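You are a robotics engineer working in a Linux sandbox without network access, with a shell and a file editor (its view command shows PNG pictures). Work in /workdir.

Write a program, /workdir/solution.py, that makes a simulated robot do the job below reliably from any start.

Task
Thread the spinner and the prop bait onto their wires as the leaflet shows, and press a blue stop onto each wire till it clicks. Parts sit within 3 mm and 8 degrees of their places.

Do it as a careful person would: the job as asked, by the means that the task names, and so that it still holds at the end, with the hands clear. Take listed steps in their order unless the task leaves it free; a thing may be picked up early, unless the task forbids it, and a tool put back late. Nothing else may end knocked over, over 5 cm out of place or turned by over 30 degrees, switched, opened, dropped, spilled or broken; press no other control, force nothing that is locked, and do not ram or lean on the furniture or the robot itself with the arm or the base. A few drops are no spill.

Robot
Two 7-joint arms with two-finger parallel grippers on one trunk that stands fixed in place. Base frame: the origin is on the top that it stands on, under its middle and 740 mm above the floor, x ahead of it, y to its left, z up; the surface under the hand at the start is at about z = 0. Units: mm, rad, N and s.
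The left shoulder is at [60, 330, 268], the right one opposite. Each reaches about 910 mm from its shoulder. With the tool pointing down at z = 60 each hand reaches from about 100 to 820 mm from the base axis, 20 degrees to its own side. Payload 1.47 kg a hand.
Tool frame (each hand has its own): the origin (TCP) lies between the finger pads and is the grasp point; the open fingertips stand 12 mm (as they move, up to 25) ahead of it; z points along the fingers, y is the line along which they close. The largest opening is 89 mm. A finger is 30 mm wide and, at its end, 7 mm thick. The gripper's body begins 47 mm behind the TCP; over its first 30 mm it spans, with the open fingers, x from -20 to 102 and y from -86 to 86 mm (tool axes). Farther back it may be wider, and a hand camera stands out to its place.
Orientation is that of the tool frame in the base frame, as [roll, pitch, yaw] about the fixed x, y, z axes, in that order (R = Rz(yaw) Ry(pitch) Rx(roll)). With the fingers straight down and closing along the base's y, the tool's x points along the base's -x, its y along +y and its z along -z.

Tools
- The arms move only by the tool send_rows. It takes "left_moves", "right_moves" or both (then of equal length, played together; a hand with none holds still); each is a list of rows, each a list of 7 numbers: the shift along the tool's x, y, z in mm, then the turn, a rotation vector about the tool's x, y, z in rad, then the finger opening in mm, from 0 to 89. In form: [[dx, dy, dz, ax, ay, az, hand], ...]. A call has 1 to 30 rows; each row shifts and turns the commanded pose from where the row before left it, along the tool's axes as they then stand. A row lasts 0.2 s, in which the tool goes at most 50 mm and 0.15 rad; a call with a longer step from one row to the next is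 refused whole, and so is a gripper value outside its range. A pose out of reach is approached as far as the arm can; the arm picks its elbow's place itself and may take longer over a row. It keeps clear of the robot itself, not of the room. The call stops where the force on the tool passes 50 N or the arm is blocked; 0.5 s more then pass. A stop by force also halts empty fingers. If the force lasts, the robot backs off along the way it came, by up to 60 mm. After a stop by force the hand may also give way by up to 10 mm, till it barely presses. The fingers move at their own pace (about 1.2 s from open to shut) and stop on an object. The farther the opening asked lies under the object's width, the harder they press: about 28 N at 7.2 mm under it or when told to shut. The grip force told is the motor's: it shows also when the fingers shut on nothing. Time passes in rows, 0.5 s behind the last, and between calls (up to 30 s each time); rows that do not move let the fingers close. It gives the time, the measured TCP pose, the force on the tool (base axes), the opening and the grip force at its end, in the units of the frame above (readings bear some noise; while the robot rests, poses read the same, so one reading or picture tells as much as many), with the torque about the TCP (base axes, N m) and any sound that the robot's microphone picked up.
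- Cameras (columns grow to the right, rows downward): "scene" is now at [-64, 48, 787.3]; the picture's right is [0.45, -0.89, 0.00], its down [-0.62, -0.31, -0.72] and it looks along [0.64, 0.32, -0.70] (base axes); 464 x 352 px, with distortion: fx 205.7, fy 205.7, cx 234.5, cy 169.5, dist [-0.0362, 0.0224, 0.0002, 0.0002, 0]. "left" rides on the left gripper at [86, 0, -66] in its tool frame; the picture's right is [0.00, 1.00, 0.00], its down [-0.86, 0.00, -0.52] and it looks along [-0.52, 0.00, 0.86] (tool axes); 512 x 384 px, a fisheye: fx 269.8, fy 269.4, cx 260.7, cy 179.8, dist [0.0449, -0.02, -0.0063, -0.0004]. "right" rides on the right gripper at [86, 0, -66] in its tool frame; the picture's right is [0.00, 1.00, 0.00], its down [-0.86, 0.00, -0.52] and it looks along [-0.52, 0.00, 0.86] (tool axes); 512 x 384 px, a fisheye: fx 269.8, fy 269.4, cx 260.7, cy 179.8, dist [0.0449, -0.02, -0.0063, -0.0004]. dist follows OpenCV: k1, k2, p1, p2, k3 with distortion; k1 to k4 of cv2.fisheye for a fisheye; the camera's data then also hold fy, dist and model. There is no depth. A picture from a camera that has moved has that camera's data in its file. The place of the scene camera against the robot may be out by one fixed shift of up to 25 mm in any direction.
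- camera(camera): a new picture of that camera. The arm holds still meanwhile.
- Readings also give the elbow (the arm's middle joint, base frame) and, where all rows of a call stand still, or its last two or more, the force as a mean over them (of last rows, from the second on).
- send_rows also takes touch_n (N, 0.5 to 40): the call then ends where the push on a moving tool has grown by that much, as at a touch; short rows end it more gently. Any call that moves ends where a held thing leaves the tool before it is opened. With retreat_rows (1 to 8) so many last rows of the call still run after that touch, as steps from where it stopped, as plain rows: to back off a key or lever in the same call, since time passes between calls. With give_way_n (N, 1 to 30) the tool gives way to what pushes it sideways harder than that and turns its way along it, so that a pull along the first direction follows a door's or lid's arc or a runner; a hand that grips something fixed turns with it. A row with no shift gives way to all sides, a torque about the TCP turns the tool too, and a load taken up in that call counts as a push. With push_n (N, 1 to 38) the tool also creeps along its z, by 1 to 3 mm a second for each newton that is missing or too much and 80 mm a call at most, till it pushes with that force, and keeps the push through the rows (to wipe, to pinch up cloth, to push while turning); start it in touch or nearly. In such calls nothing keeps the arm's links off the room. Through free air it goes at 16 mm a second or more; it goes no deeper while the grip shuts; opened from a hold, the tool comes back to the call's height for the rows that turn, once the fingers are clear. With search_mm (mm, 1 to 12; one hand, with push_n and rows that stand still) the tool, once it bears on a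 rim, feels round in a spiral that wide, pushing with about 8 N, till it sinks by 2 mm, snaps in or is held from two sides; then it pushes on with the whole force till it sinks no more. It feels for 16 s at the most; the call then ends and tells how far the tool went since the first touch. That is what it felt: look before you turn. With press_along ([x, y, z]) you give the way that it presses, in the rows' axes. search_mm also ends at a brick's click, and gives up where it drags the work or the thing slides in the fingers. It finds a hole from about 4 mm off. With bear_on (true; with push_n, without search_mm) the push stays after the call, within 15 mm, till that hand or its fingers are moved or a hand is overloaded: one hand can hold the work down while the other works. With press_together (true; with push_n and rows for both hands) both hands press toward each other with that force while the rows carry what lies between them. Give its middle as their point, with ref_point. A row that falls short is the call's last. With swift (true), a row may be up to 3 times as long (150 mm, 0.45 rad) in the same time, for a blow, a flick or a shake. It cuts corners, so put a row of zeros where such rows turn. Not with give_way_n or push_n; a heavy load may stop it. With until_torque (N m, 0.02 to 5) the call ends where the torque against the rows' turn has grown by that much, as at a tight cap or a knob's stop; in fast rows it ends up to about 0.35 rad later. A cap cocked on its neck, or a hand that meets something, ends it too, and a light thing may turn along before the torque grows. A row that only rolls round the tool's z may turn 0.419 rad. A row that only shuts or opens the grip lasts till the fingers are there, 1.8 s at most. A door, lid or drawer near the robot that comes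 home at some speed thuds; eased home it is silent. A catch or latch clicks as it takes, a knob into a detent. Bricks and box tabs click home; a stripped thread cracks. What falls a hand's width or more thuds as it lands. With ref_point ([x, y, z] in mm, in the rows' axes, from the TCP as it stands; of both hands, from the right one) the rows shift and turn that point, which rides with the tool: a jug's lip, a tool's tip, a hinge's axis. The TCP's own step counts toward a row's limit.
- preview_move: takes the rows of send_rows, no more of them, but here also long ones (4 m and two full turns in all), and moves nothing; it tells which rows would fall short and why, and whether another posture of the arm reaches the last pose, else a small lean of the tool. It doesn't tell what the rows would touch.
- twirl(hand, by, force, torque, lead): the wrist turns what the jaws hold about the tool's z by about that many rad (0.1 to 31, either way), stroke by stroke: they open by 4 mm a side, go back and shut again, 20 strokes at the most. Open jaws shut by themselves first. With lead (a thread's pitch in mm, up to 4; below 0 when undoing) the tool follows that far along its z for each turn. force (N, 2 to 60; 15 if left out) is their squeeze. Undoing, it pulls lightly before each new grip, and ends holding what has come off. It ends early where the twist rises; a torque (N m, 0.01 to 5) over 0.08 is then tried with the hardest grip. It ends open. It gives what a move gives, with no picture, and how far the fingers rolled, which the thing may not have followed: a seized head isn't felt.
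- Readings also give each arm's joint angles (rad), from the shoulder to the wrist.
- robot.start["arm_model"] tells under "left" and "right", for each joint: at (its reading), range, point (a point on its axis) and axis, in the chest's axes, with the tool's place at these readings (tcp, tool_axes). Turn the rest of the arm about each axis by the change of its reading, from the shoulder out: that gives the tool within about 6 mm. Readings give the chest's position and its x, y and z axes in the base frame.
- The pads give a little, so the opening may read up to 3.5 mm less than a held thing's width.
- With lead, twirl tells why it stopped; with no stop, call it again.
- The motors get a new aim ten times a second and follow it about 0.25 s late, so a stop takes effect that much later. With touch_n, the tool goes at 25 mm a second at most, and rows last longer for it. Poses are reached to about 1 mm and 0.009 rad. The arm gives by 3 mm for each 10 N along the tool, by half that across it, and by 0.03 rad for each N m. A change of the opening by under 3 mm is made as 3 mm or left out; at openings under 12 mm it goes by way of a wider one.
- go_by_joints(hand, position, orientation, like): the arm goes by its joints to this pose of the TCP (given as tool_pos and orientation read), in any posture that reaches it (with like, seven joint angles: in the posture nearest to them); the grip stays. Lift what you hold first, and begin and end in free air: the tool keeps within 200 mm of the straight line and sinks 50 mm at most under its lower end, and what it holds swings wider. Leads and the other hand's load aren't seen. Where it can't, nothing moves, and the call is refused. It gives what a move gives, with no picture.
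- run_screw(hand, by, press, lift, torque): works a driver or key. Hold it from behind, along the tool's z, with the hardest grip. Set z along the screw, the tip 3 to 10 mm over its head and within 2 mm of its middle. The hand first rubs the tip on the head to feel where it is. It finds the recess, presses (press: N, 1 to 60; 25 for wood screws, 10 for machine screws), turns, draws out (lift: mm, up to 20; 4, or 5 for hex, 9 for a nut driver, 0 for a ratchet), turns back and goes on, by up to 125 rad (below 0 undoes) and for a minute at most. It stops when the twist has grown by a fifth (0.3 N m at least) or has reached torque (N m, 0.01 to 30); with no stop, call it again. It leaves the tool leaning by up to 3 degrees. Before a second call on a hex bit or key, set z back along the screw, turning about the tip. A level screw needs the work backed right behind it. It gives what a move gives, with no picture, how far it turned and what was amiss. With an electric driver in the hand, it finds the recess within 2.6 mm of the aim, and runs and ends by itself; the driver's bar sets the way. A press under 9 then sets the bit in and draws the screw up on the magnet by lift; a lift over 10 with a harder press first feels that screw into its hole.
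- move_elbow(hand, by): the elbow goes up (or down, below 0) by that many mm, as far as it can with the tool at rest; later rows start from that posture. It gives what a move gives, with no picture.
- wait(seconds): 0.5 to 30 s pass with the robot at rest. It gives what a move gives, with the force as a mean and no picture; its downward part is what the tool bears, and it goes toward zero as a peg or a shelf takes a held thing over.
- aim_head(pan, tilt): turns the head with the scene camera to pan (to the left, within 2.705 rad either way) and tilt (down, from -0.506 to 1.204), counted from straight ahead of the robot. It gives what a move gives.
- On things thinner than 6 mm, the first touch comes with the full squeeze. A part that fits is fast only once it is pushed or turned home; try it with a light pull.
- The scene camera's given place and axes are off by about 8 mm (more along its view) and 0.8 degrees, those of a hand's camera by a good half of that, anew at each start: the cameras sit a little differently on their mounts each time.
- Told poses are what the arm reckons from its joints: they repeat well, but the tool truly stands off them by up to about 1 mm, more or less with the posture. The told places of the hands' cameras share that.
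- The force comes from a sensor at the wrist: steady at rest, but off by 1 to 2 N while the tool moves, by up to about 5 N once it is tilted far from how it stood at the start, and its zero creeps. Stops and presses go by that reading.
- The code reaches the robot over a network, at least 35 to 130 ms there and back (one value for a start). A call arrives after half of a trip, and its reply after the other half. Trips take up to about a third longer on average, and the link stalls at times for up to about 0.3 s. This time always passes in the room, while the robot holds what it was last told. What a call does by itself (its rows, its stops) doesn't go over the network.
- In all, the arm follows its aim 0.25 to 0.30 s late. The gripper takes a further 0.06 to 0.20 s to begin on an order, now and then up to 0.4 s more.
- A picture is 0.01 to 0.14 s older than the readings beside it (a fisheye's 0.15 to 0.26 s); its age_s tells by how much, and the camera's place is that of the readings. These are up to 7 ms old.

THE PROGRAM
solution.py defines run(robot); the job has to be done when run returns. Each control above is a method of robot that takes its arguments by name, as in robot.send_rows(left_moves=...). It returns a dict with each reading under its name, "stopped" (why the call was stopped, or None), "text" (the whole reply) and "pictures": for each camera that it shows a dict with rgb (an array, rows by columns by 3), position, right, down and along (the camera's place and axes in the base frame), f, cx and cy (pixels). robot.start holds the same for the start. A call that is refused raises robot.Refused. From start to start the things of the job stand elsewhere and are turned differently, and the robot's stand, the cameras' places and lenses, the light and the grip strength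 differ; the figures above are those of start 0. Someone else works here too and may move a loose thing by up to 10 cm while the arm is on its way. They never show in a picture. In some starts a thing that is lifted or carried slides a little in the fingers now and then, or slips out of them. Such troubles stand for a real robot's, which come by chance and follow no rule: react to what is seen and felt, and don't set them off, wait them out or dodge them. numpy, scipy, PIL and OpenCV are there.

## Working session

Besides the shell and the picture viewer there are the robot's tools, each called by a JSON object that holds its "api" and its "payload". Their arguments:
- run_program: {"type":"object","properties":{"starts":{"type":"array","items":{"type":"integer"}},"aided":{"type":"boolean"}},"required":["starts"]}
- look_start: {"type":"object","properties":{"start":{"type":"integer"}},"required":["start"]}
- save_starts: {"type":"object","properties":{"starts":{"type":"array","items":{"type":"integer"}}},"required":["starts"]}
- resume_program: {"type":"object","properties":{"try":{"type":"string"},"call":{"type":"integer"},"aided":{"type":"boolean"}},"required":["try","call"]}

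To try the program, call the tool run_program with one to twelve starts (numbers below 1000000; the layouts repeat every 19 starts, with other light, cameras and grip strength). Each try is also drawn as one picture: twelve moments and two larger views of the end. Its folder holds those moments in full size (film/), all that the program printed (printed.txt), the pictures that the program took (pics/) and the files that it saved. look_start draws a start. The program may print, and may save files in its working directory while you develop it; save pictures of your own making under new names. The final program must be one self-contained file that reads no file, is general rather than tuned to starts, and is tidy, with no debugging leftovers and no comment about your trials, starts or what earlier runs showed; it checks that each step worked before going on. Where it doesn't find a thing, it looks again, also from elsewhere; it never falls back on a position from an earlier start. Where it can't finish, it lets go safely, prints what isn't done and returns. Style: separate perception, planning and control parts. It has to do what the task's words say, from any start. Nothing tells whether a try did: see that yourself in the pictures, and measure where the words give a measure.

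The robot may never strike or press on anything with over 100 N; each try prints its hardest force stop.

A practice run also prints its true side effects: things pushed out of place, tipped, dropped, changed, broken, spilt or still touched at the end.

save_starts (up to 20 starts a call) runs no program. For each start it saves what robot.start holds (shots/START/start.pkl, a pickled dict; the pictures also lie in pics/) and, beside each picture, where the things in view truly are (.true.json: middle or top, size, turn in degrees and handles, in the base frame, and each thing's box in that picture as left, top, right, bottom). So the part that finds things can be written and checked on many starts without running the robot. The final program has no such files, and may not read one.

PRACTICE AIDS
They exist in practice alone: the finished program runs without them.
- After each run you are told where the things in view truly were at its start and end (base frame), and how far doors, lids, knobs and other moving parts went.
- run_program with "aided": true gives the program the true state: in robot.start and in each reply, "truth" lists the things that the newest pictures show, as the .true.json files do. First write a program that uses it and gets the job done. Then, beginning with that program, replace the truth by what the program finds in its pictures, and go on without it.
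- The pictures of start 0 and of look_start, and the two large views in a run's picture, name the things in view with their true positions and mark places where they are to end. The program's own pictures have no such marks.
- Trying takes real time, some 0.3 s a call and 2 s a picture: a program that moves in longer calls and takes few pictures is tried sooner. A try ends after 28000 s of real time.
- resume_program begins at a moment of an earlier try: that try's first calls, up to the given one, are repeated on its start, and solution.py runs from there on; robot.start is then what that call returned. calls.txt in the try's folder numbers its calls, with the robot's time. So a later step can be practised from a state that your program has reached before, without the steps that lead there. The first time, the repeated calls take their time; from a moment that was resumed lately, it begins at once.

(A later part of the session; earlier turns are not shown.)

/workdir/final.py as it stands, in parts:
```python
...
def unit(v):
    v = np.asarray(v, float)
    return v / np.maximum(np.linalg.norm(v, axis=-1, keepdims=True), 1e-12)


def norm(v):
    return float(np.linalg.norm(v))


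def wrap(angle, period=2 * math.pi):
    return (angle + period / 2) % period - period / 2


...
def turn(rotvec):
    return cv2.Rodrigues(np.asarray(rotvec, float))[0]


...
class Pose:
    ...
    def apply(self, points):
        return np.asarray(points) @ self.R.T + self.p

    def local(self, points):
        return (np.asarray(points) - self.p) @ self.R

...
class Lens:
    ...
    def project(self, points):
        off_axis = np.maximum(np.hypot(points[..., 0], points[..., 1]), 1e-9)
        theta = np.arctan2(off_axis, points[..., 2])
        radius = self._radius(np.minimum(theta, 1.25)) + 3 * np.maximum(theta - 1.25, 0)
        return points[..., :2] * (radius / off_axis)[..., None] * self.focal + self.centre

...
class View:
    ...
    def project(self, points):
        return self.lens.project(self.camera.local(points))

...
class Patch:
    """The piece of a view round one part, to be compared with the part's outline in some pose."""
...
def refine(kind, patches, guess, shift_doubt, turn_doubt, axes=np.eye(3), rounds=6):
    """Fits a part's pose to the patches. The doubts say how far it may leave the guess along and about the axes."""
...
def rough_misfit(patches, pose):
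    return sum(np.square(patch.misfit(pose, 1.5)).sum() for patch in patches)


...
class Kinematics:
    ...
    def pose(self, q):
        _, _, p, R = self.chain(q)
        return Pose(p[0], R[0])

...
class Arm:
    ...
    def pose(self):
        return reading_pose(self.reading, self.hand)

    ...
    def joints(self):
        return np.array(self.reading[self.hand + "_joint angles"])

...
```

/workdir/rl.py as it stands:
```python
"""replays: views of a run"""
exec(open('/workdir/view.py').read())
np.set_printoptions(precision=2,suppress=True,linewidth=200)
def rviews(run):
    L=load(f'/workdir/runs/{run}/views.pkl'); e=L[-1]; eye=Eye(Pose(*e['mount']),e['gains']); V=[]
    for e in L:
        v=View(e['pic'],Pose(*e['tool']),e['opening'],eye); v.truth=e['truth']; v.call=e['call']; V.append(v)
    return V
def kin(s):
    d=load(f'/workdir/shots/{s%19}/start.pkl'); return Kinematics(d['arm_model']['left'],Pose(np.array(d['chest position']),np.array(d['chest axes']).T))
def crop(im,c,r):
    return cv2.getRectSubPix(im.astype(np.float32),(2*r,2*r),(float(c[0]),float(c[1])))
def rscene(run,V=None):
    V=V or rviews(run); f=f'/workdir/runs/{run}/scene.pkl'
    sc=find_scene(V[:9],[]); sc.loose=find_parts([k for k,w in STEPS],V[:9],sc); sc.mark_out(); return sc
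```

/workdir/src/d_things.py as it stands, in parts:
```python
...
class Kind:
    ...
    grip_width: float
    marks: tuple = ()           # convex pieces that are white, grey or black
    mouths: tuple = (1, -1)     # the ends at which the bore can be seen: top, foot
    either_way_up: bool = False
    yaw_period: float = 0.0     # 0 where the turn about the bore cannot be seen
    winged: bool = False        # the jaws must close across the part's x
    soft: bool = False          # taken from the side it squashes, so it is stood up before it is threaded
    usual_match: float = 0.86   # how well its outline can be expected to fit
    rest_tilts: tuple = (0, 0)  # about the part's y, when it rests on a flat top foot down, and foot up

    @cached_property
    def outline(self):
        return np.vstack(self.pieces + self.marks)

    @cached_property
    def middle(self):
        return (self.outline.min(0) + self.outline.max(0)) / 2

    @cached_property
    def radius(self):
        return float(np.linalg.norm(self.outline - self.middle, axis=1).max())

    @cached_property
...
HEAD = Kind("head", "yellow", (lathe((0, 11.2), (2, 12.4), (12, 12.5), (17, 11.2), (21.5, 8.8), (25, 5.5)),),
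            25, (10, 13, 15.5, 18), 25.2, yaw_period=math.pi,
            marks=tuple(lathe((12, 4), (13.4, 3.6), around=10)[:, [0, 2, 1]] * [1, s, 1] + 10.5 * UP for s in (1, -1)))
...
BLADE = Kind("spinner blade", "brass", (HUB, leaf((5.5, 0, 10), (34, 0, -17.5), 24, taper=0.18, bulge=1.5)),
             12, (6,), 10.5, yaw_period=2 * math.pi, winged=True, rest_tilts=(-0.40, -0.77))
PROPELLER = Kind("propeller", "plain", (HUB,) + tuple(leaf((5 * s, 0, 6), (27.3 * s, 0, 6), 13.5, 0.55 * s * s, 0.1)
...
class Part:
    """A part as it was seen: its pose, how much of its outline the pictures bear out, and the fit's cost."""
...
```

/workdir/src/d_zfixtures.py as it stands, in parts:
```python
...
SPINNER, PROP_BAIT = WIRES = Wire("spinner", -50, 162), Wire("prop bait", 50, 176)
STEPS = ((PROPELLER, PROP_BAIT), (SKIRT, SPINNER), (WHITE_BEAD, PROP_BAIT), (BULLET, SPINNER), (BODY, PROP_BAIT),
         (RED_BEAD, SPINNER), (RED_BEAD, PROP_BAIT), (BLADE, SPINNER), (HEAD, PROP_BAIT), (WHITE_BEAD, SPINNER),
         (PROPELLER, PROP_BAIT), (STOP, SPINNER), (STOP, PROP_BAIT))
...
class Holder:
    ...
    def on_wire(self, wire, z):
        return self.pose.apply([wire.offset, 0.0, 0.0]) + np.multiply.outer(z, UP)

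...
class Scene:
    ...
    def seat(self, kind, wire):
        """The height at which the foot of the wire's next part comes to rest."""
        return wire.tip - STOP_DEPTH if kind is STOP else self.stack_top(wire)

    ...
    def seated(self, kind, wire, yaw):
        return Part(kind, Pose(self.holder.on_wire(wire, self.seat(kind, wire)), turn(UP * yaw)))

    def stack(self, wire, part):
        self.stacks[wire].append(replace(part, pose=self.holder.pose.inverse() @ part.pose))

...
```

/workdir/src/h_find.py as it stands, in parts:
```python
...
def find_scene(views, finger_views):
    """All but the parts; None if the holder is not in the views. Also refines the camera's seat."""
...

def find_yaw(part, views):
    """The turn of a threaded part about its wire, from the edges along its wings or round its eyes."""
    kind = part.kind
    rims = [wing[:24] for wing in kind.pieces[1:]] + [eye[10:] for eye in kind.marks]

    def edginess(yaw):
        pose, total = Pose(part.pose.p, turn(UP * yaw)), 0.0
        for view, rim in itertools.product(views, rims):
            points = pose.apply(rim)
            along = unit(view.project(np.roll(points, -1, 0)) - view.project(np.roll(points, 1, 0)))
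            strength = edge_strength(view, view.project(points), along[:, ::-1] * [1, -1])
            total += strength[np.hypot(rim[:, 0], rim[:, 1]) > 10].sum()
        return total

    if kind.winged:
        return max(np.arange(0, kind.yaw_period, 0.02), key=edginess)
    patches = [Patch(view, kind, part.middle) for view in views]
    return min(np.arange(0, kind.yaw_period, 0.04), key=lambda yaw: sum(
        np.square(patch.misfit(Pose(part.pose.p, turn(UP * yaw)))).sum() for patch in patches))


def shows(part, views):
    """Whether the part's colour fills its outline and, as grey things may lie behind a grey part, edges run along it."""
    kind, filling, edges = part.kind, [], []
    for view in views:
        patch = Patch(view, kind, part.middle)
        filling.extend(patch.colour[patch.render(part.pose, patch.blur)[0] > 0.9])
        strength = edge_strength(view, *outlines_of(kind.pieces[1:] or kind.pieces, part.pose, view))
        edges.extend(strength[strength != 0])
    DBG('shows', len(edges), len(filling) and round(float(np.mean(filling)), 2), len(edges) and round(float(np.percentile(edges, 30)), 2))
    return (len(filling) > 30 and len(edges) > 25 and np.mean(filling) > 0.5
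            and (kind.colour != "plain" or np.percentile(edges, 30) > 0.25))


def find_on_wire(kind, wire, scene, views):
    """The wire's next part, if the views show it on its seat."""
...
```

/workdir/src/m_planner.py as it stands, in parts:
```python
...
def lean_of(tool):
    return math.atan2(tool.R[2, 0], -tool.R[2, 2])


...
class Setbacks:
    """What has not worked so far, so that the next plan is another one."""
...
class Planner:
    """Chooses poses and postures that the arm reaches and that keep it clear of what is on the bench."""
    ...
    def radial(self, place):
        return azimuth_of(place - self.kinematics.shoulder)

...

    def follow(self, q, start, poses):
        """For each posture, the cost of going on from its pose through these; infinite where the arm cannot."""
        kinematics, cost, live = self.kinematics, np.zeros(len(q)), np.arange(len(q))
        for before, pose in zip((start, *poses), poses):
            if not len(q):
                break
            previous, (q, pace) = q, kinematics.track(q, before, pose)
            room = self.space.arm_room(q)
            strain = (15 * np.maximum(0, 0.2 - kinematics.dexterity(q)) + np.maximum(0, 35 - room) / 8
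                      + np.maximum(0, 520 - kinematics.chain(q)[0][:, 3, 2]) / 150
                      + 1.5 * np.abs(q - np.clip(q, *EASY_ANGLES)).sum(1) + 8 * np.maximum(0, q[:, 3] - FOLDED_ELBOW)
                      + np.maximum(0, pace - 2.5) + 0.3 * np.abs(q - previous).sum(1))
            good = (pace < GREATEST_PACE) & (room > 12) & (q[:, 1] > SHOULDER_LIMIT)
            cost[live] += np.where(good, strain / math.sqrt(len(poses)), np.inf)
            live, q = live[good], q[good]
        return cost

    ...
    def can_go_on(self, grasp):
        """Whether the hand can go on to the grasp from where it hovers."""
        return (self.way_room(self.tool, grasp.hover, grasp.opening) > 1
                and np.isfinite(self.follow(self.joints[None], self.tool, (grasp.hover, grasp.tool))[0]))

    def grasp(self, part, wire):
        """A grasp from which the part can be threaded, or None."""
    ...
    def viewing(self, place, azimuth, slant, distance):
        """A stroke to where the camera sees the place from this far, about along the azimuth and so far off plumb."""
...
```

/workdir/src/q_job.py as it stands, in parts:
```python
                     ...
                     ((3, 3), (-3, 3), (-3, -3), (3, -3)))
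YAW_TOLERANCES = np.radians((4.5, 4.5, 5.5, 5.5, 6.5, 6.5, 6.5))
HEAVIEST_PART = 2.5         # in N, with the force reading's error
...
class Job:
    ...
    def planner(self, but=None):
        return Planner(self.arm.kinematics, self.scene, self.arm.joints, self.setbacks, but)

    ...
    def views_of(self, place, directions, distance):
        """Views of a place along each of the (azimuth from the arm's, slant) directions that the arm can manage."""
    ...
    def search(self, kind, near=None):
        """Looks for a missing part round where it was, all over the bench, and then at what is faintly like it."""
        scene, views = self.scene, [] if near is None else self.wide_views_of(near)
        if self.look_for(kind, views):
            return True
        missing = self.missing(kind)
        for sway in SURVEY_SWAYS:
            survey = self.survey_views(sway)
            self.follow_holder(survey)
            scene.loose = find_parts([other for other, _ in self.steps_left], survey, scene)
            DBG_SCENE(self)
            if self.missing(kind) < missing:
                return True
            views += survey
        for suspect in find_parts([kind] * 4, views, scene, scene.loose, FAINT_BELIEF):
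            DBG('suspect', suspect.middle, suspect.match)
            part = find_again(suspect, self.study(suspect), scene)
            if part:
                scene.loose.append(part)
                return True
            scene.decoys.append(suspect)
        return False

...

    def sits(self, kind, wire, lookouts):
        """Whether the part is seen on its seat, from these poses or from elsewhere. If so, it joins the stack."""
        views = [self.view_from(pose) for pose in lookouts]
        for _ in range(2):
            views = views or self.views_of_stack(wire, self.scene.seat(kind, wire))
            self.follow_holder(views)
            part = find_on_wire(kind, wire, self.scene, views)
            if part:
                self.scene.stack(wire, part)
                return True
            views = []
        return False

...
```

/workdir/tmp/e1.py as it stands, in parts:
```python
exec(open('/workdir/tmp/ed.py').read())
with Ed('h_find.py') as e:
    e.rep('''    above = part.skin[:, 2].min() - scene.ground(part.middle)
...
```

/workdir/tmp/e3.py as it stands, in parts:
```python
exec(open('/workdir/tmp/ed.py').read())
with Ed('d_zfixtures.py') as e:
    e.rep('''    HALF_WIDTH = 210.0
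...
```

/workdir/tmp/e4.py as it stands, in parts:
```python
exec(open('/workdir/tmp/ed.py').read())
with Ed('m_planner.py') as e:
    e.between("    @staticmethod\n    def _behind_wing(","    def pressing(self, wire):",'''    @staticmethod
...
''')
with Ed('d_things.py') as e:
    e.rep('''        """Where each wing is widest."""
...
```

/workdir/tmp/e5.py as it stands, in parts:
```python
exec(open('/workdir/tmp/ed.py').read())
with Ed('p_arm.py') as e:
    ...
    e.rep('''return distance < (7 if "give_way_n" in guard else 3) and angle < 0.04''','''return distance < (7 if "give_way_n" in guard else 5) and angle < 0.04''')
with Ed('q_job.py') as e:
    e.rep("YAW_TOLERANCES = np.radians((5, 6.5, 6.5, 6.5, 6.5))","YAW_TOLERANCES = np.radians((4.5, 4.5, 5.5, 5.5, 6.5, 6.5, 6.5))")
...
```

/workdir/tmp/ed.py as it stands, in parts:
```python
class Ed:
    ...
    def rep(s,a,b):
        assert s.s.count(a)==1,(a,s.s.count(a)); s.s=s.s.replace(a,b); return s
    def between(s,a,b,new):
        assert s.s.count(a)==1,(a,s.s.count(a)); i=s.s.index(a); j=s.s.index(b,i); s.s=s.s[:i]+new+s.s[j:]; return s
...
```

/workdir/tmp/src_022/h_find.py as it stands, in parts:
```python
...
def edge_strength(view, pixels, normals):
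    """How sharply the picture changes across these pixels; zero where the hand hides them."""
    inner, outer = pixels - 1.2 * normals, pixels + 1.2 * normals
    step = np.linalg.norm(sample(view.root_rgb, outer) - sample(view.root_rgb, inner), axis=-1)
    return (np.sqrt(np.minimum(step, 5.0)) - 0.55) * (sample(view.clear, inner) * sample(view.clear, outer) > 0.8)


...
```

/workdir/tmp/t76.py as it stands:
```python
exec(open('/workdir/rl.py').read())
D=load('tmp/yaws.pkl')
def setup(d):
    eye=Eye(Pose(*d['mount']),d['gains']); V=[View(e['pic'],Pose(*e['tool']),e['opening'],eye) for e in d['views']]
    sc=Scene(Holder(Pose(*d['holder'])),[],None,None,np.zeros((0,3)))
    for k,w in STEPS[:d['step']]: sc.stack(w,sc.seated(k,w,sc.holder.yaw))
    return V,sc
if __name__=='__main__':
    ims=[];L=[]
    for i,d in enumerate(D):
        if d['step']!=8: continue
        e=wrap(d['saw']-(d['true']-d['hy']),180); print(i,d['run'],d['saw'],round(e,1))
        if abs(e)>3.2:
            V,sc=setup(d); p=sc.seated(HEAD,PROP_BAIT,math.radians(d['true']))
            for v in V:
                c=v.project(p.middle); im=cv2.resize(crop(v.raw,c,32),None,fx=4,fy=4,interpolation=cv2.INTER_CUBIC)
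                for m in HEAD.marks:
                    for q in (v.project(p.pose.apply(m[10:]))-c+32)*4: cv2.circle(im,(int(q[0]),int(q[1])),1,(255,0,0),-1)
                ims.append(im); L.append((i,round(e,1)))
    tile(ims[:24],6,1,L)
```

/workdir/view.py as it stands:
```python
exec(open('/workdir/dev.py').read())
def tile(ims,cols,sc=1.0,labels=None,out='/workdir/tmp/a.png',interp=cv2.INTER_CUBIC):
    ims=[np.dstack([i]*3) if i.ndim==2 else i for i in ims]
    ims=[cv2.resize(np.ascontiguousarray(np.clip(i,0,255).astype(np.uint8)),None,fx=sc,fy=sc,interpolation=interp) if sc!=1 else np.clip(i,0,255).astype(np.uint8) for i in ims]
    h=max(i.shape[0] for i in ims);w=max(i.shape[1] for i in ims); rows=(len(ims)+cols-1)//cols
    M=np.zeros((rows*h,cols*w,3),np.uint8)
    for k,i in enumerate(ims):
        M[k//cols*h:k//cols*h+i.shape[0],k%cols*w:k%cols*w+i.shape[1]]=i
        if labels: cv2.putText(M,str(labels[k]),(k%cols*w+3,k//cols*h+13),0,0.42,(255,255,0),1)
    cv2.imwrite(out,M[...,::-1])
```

```bash
cd /workdir; cp -r src tmp/src_039; cat > tmp/e70.py <<'EOF'
exec(open('/workdir/tmp/ed.py').read())
with Ed('d_things.py') as e:
    e.rep('''when it rests on a flat top foot down, and foot up

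''','''when it rests on a flat top foot down, and foot up
    droop: float = 0.0          # about the part's y, when it sits on its wire

    def seated_at(self, foot, yaw):
        return Pose(foot, turn(UP * yaw) @ turn([0, self.droop, 0]))

''')
    e.rep('25, (10, 13, 15.5, 18), 25.2','25, (10, 13), 25.2')
    e.rep('rest_tilts=(-0.40, -0.77))','rest_tilts=(-0.40, -0.77), droop=0.1)')
with Ed('d_zfixtures.py') as e:
    e.rep('Pose(self.holder.on_wire(wire, self.seat(kind, wire)), turn(UP * yaw)))','kind.seated_at(self.holder.on_wire(wire, self.seat(kind, wire)), yaw))')
with Ed('h_find.py') as e:
    e.between('def find_yaw(part, views):','def shows(','''def find_yaw(part, views):
    """The turn of a threaded part about its wire, from the edges along its wings or from where its eyes are."""
    kind = part.kind
    poses = [kind.seated_at(part.pose.p, yaw) for yaw in np.arange(0, kind.yaw_period, 0.02)]

    def edginess(pose):
        total = 0.0
        for view, wing in itertools.product(views, kind.pieces[1:]):
            rim = wing[:24]
            points = pose.apply(rim)
            along = unit(view.project(np.roll(points, -1, 0)) - view.project(np.roll(points, 1, 0)))
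            strength = edge_strength(view, view.project(points), along[:, ::-1] * [1, -1])
            total += strength[np.hypot(rim[:, 0], rim[:, 1]) > 10].sum()
        return total

    if kind.winged:
        return Part(kind, max(poses, key=edginess)).yaw
    patches = [Patch(view, kind, part.middle) for view in views]
    guess = min(poses[::4], key=lambda pose: rough_misfit(patches, pose))
    return refine(kind, patches, guess, (1.5, 1.5, 1.5), (0, 0, 0.3)).yaw


''')
with Ed('m_planner.py') as e:
    e.rep('''    def follow(self, q, start, poses):''','''    def follow(self, q, start, poses, least_room=12.0):''')
    e.rep('(room > 12) & (q[:, 1]','(room > least_room) & (q[:, 1]')
    e.rep('self.follow(self.joints[None], self.tool, (grasp.hover, grasp.tool))[0]','self.follow(self.joints[None], self.tool, (grasp.hover, grasp.tool), 5.0)[0]')
with Ed('q_job.py') as e:
    e.rep('(4.5, 4.5, 5.5, 5.5, 6.5, 6.5, 6.5)','(3.0, 3.5, 4.0, 4.5, 5.0, 5.5, 6.0)')
    e.rep('''            if part:
                self.scene.stack(wire, part)
                return True
''','''            if part:
                self.scene.stack(wire, self.faced(part, wire) if kind is HEAD else part)
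                return True
''')
    e.rep('''    def sits(self, kind, wire, lookouts):''','''    def faced(self, head, wire):
        """The threaded head with its turn measured from in front of an eye, where that shows best."""
        toward_eye = wrap(head.yaw + math.pi / 2 - self.planner().radial(head.middle), math.pi)
        for azimuth in (toward_eye, toward_eye + math.pi):
            views = self.views_of(head.middle, [(azimuth, 1.0)], 175.0)
            if views:
                DBG('faced', round(math.degrees(wrap(head.yaw - self.scene.holder.yaw, math.pi)), 1))
                return self.scene.seated(HEAD, wire, find_yaw(head, views))
        return head

    def sits(self, kind, wire, lookouts):''')
EOF
python tmp/e70.py; cat > tmp/t80.py <<'EOF'
exec(open('/workdir/tmp/t76.py').read().split("if __name__")[0])
R=[]
for i,d in enumerate(D):
    if d['step']!=7: continue
    V,sc=setup(d); p=sc.seated(BLADE,SPINNER,math.radians(d['true'])); f=find_on_wire(BLADE,SPINNER,sc,V)
    R.append(wrap(math.degrees(f.yaw)-d['true'],360) if f else 99)
R=np.array(R); print(R.mean(0),R.std(0),np.abs(R).max(0))
for run in sorted(glob.glob('runs/039_*'))+sorted(glob.glob('runs/031_*')):
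    run=run[5:]; s=int(run.split('start')[1]); V=rviews(run); sc=find_scene(V[:9],[]); K=kin(s)
    for k,w in STEPS[:8]: sc.stack(w,sc.seated(k,w,sc.holder.yaw))
    h=sc.seated(HEAD,PROP_BAIT,sc.holder.yaw); q=np.array([0,0,0,2.2,0,1,0.]); P=Planner(K,sc,q,Setbacks()); a=wrap(h.yaw+math.pi/2-P.radial(h.middle),math.pi); out=[]
    for az in (a,a+math.pi):
        t0=time.time(); st=P.viewing(h.middle,P.radial(h.middle)+az,1.0,175.0)
        if st:
            c=(st.poses[0]@CAMERA_MOUNT); out.append((round(abs(unit(c.p-h.middle)@h.pose.R[:,1]),2),round(math.degrees(lean_of(st.poses[0]))),round(st.poses[0].p[2]),round(time.time()-t0,1)))
        else: out.append(None)
    print(run,round(math.degrees(a)),out)
EOF
python tmp/t80.py | sed 's/np.float64//g'
```

```text
-0.20934109140617757 1.239550962051915 3.29411204404596
039_start39 -58 [((0.84), -15, 193, 0.0), ((0.84), -15, 193, 0.1)]
039_start41 74 [((0.84), -15, 193, 0.0), ((0.84), -15, 193, 0.0)]
039_start42 -33 [((0.84), -15, 193, 0.2), ((0.84), -15, 193, 0.1)]
039_start43 65 [((0.84), -15, 193, 0.0), ((0.84), -15, 193, 0.1)]
039_start44 78 [((0.84), -15, 193, 0.0), ((0.84), -15, 193, 0.1)]
039_start45 -45 [((0.84), -15, 193, 0.0), ((0.84), -15, 193, 0.1)]
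039_start46 -46 [((0.84), -15, 193, 0.0), ((0.84), -15, 193, 0.0)]
039_start47 79 [((0.84), -15, 193, 0.1), ((0.84), -15, 193, 0.1)]
039_start48 -39 [((0.84), -15, 193, 0.1), ((0.84), -15, 193, 0.1)]
039_start49 26 [((0.84), -15, 193, 0.1), ((0.84), -15, 193, 0.0)]
039_start50 -40 [((0.84), -15, 193, 0.1), ((0.84), -15, 193, 0.0)]
039_start51 -53 [((0.84), -15, 193, 0.0), ((0.84), -15, 193, 0.0)]
031_start22 74 [((0.84), -15, 193, 0.1), ((0.84), -15, 193, 0.1)]
031_start24 65 [((0.84), -15, 193, 0.0), ((0.84), -15, 193, 0.1)]
031_start25 79 [((0.84), -15, 193, 0.1), ((0.84), -15, 193, 0.1)]
031_start28 79 [((0.84), -15, 193, 0.0), ((0.84), -15, 193, 0.0)]
031_start31 -40 [((0.84), -15, 193, 0.0), ((0.84), -15, 193, 0.0)]
031_start33 -32 [((0.84), -15, 193, 0.2), ((0.84), -15, 193, 0.1)]
031_start34 35 [((0.84), -15, 193, 0.2), ((0.84), -15, 193, 0.1)]
031_start35 23 [((0.84), -15, 193, 0.1), ((0.84), -15, 193, 0.1)]
031_start36 -52 [((0.84), -15, 193, 0.1), ((0.84), -15, 193, 0.1)]
031_start38 -36 [((0.84), -15, 193, 0.2), ((0.84), -15, 193, 0.1)]
031_start40 -12 [((0.84), -15, 193, 0.1), ((0.84), -15, 193, 0.1)]
031_start5 65 [((0.84), -15, 193, 0.1), ((0.84), -15, 193, 0.1)]
```

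```bash
cd /workdir; awk '/\[1179\] =====/,/\[1400\]/' runs/039_start44/dbg.txt | grep -vE "] view|support|] holder" | cut -c1-200 | head -70; awk '/\[261\] =====/,/\[388\]/' runs/039_start44/dbg.txt | grep -vE "] view|support|] holder" | cut -c1-200 | head -40
```

```text
[1179] ===== stop prop bait 1955.8
[1179] no grasp [591.7 172.4   5.8] [1.  0.1 0. ]
[1211] again stop [593.  171.6   7.8] [1. 0. 0.] 0.96 5
[1211] bore -0.09
[1211] settled stop above 2.0
[1211] grasp [593.  171.6   5.8] az -178 lean 0 Lt 90 pad [-4.   0.  20.9] z 7  op 26.1 [-0.3  0.2  0.6  1.7 -0.1  1.3 -2.8]
[1224] posture drift [-0.01, 0.0, 0.01, 0.0, -0.0, -0.0, 0.0] [40.]
[1224] again stop [593.1 171.9   7.8] [ 1.   0.1 -0. ] 0.97 7
[1224] bore -0.16
[1224] settled stop above 1.9
[1228] closed 11.5 [-0.2 -0.5  0.2]
[1229] load [-0.1 -0.2 -0.4]
[1230] load [-0.1 -0.2  0.1]
[1231] in hand -0.6 score 90 next 37
[1231] bore in hand -0.0
[1231] thread plan 46 -30 169.0 [-0.1 -0.2  0.5  2.3 -1.   0.9  1.8]
[1231] low way None
[1243] in hand 0.2 score 163 next 79
[1243] bore in hand 0.19
[1246]   stopped at 175.0 [ 0.  -1.2  4.6]
[1247]   stopped at 174.9 [ 0.  -1.4  4.7]
[1247] enter False [ 0.4  0.3 -1.1] [ 0.  -1.4  4.7]
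[1248] thread plan 46 -30 169.0 [ 0.3 -0.1  0.2  2.3 -1.   1.   1.9]
[1248] low way None
[1255] in hand -0.4 score 164 next 81
[1255] bore in hand 0.22
[1258]   stopped at 174.4 [ 0.2 -1.2  4.8]
[1259]   stopped at 174.4 [ 0.2 -1.4  5.4]
[1260]   wriggled to 174.5 [-0.8 -1.3 10.1]
[1261]   stopped at 174.5 [ 0. -1.  6.]
[1261] enter False [ 1.5 -0.2 -1.5] [ 0. -1.  6.]
[1267]   stopped at 174.5 [ 0.1 -1.2  4.2]
[1268]   stopped at 174.5 [ 0.  -1.1  4.8]
[1269]   wriggled to 174.6 [ 0.6 -1.2  6.9]
[1270]   stopped at 174.6 [ 0.1 -1.1  5.7]
[1270] enter False [ 2.7  1.8 -1.4] [ 0.1 -1.1  5.7]
[1274] enter True [-2.4 -3.  -8.6] [-1.3 -2.8  4.6]
[1278]   feel -0.2
[1280]   feel -0.7
[1281] thread plan 46 -30 169.0 [ 0.4 -0.1  0.1  2.3 -1.   1.   1.9]
[1281] low way None
[1288] in hand -3.8 score 158 next 77
[1288] bore in hand 0.12
[1291] enter True [-1.8  1.6 -5.8] [-1.8 -1.2  7.3]
[1295]   feel -0.7
[1297]   feel -0.0
[1303] enter True [ 2.7 -1.5 -5.7] [ 0.  -1.   4.1]
[1307]   feel 3.2
[1307] seated 2.7 [ 0.  -0.7  4. ]
[1308] heard thud
[1313] on wire stop -14
[1313] shows 133 0.0 -0.09
[1329] on wire stop -14
[1329] shows 125 0.0 -0.0
[1344] look for stop []
[1367] settled stop above 1.9
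[1367] [('stop', [334.0, 378.0, 6.0], -0.0)]
[1367] no grasp [334.2 378.1   5.9] [-0.1  1.  -0. ]
[1403] again stop [334.9 377.5   7. ] [-0.  1. -0.] 0.99 6
[1403] bore 0.26
[1403] settled stop above 1.1
[1403] grasp [334.9 377.5   5.9] az 91 lean -2 Lt 90 pad [-10.9   0.   21.4] z 7  op 26.1 [ 0.1 -0.7 -0.1  2.5 -0.1  1.3  1.6]
[1411] posture drift [-0.05, 0.01, 0.06, -0.0, 0.04, 0.0, -0.04] [40.]
[1411] again stop [334.7 377.3   7.2] [-0.  1. -0.] 1.0 8
[1411] bore 0.35
[1411] settled stop above 1.3
[1416] closed 11.5 [-0.4 -0.1 -0. ]
[1417] load [ 0.1  0.5 -0.3]
[1418] load [-0.1  0.2  0. ]
[1419] in hand -1.4 score 88 next 53
[261] ===== striped body prop bait 473.2
[261] no grasp [525.7 257.6  12.1] [0.9 0.5 0. ]
[296] again striped body [526.  257.6  13.6] [0.9 0.5 0.1] 1.01 6
[296] settled striped body above 2.0
[296] grasp [526.  257.6  11.6] az 32 lean 7 Lt 90 pad [-10.4   0.   20.4] z 38  op 38.2 [ 0.2  0.   0.1  1.9 -0.3  1.4  1. ]
[303] posture drift [0.01, -0.0, -0.01, 0.0, 0.0, -0.0, -0.0] [40.]
[303] again striped body [526.4 257.1  13.2] [0.9 0.5 0.1] 1.01 8
[303] settled striped body above 1.6
[309] closed 25.5 [ 0.1 -0.2 -0.2]
[310] load [ 0.  -0.1 -0.2]
[311] load [-0.1 -0.3 -0.6]
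[312] in hand -0.8 score 234 next 106
[312] thread plan 47 135 66.0 [ 0.2 -0.1  0.2  2.3 -1.   0.9  1.8]
[312] low way [array([549. , 263.9, 138.3]), array([576.4, 233.5, 147.1]), array([612.4, 193.5, 158.8]), array([612.4, 193.5, 262.4])]
[316] in hand 0.2 score 412 next 233
[320]   stopped at 174.6 [ 0.  -0.6  4.3]
[321]   stopped at 174.5 [-0.1 -0.7  4.5]
[322]   wriggled to 174.4 [-1.  -0.9  8.7]
[323]   stopped at 174.5 [ 0.  -0.6  5. ]
[323] enter False [ 2.2 -0.8 -1.5] [ 0.  -0.6  5. ]
[324] thread plan 47 135 66.0 [ 0.5 -0.1 -0.1  2.3 -1.1  0.9  1.8]
[324] low way None
[331] in hand -2.2 score 358 next 248
[334] enter True [  1.    1.2 -14.4] [ 0.1 -0.2  3.4]
[337]   feel 3.0
[338]   stopped at 151.0 [ 1.5 -1.1  0.7]
[342] seated -2.7 [-0.5 -0.8  3.2]
[348] on wire striped body -14
[348] shows 165 0.88 1.24
[348] ===== red bead spinner 637.2
[348] grasp [734.4 529.7  19. ] az 1 lean 46 Lt 46 pad [-11.3   0.   21.2] z 7  op 28.2 [ 0.3  0.2 -0.6  2.   1.1  0.4 -1.2]
[359] posture drift [0.01, 0.0, -0.01, -0.0, -0.0, 0.0, 0.01] [40.]
[359] again red bead [733.2 530.6  18.6] [-0.  0.  1.] 1.09 2
[359] settled red bead above -0.4
[364] closed 13.2 [0.2 0.2 0.7]
[365] load [-0.1 -0.4 -0.1]
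[366] load [ 0.1  0.3 -0.1]
[367] in hand 0.4 score 153 next 108
[367] thread plan -27 -15 109.0 [-0.2 -0.4 -0.1  2.5  1.   0.6 -1.5]
[367] low way [array([725.3, 529.8,  76.2]), array([619.2, 442.4,  69.3]), array([576.8, 407.5,  66.5]), array([576.8, 407.5, 222.5])]
```

```bash
cd /workdir; cat > tmp/t81.py <<'EOF'
exec(open('/workdir/rl.py').read())
V=rviews('039_start44'); ims=[];L=[]
for i,v in enumerate(V):
    if 1179<v.call<1290 or 1419<=v.call<1430:
        t=[t for t in v.truth if t['name']=='wire stop' and (t['centre'][2]<20 or v.opening<13 and norm(v.tool.p-t['centre'])<40)]
        if not t: continue
        c=v.project(np.array(t[0]['centre'])); ims.append(crop(v.raw,c,24)); L.append((i,v.call)); print(i,v.call,t[0]['centre'],t[0]['yaw'],v.tool.local(np.array(t[0]['centre'])))
print(t[0])
tile(ims[:18],6,5,L)
EOF
python tmp/t81.py
```

```text
205 1186 [593.0, 173.0, 6.0] -86.0 [ 47.93   1.34 119.81]
206 1192 [593.0, 173.0, 6.0] -86.0 [-37.55 -72.79  58.88]
207 1197 [593.0, 173.0, 6.0] -86.0 [-38.19 -71.67  58.81]
208 1207 [593.0, 173.0, 6.0] -86.0 [-36.18  72.63  58.88]
209 1211 [593.0, 173.0, 6.0] -86.0 [-11.37   1.39  95.38]
210 1222 [593.0, 173.0, 6.0] -86.0 [ -3.4  -48.17  71.11]
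211 1224 [593.0, 173.0, 6.0] -86.0 [-3.93  1.48 55.83]
212 1231 [593.0, 173.0, 42.0] -88.0 [-4.02  1.3  20.15]
213 1241 [547.0, 270.0, 212.0] -154.0 [-3.66 -0.45 20.35]
214 1243 [640.0, 223.0, 212.0] -154.0 [-3.94 -1.06 20.45]
215 1253 [547.0, 268.0, 212.0] -148.0 [-3.73 -1.04 20.38]
216 1255 [640.0, 221.0, 212.0] -148.0 [-3.   -1.06 20.31]
217 1286 [544.0, 265.0, 216.0] -146.0 [-3.11 -0.64 15.22]
218 1288 [637.0, 217.0, 216.0] -146.0 [-4.12 -0.73 14.42]
243 1419 [335.0, 377.0, 42.0] 0.0 [-10.48   0.26  19.67]
244 1421 [571.0, 228.0, 44.0] -110.0 [-9.53 -0.23 20.55]
245 1423 [617.0, 198.0, 46.0] -117.0 [-9.96 -0.82 20.49]
{'name': 'wire stop', 'centre': [617.0, 198.0, 46.0], 'size': [12.0, 12.0, 14.0], 'yaw': -117.0, 'tilt': 40, 'foot_top_z': [36.0, 56.0]}
```

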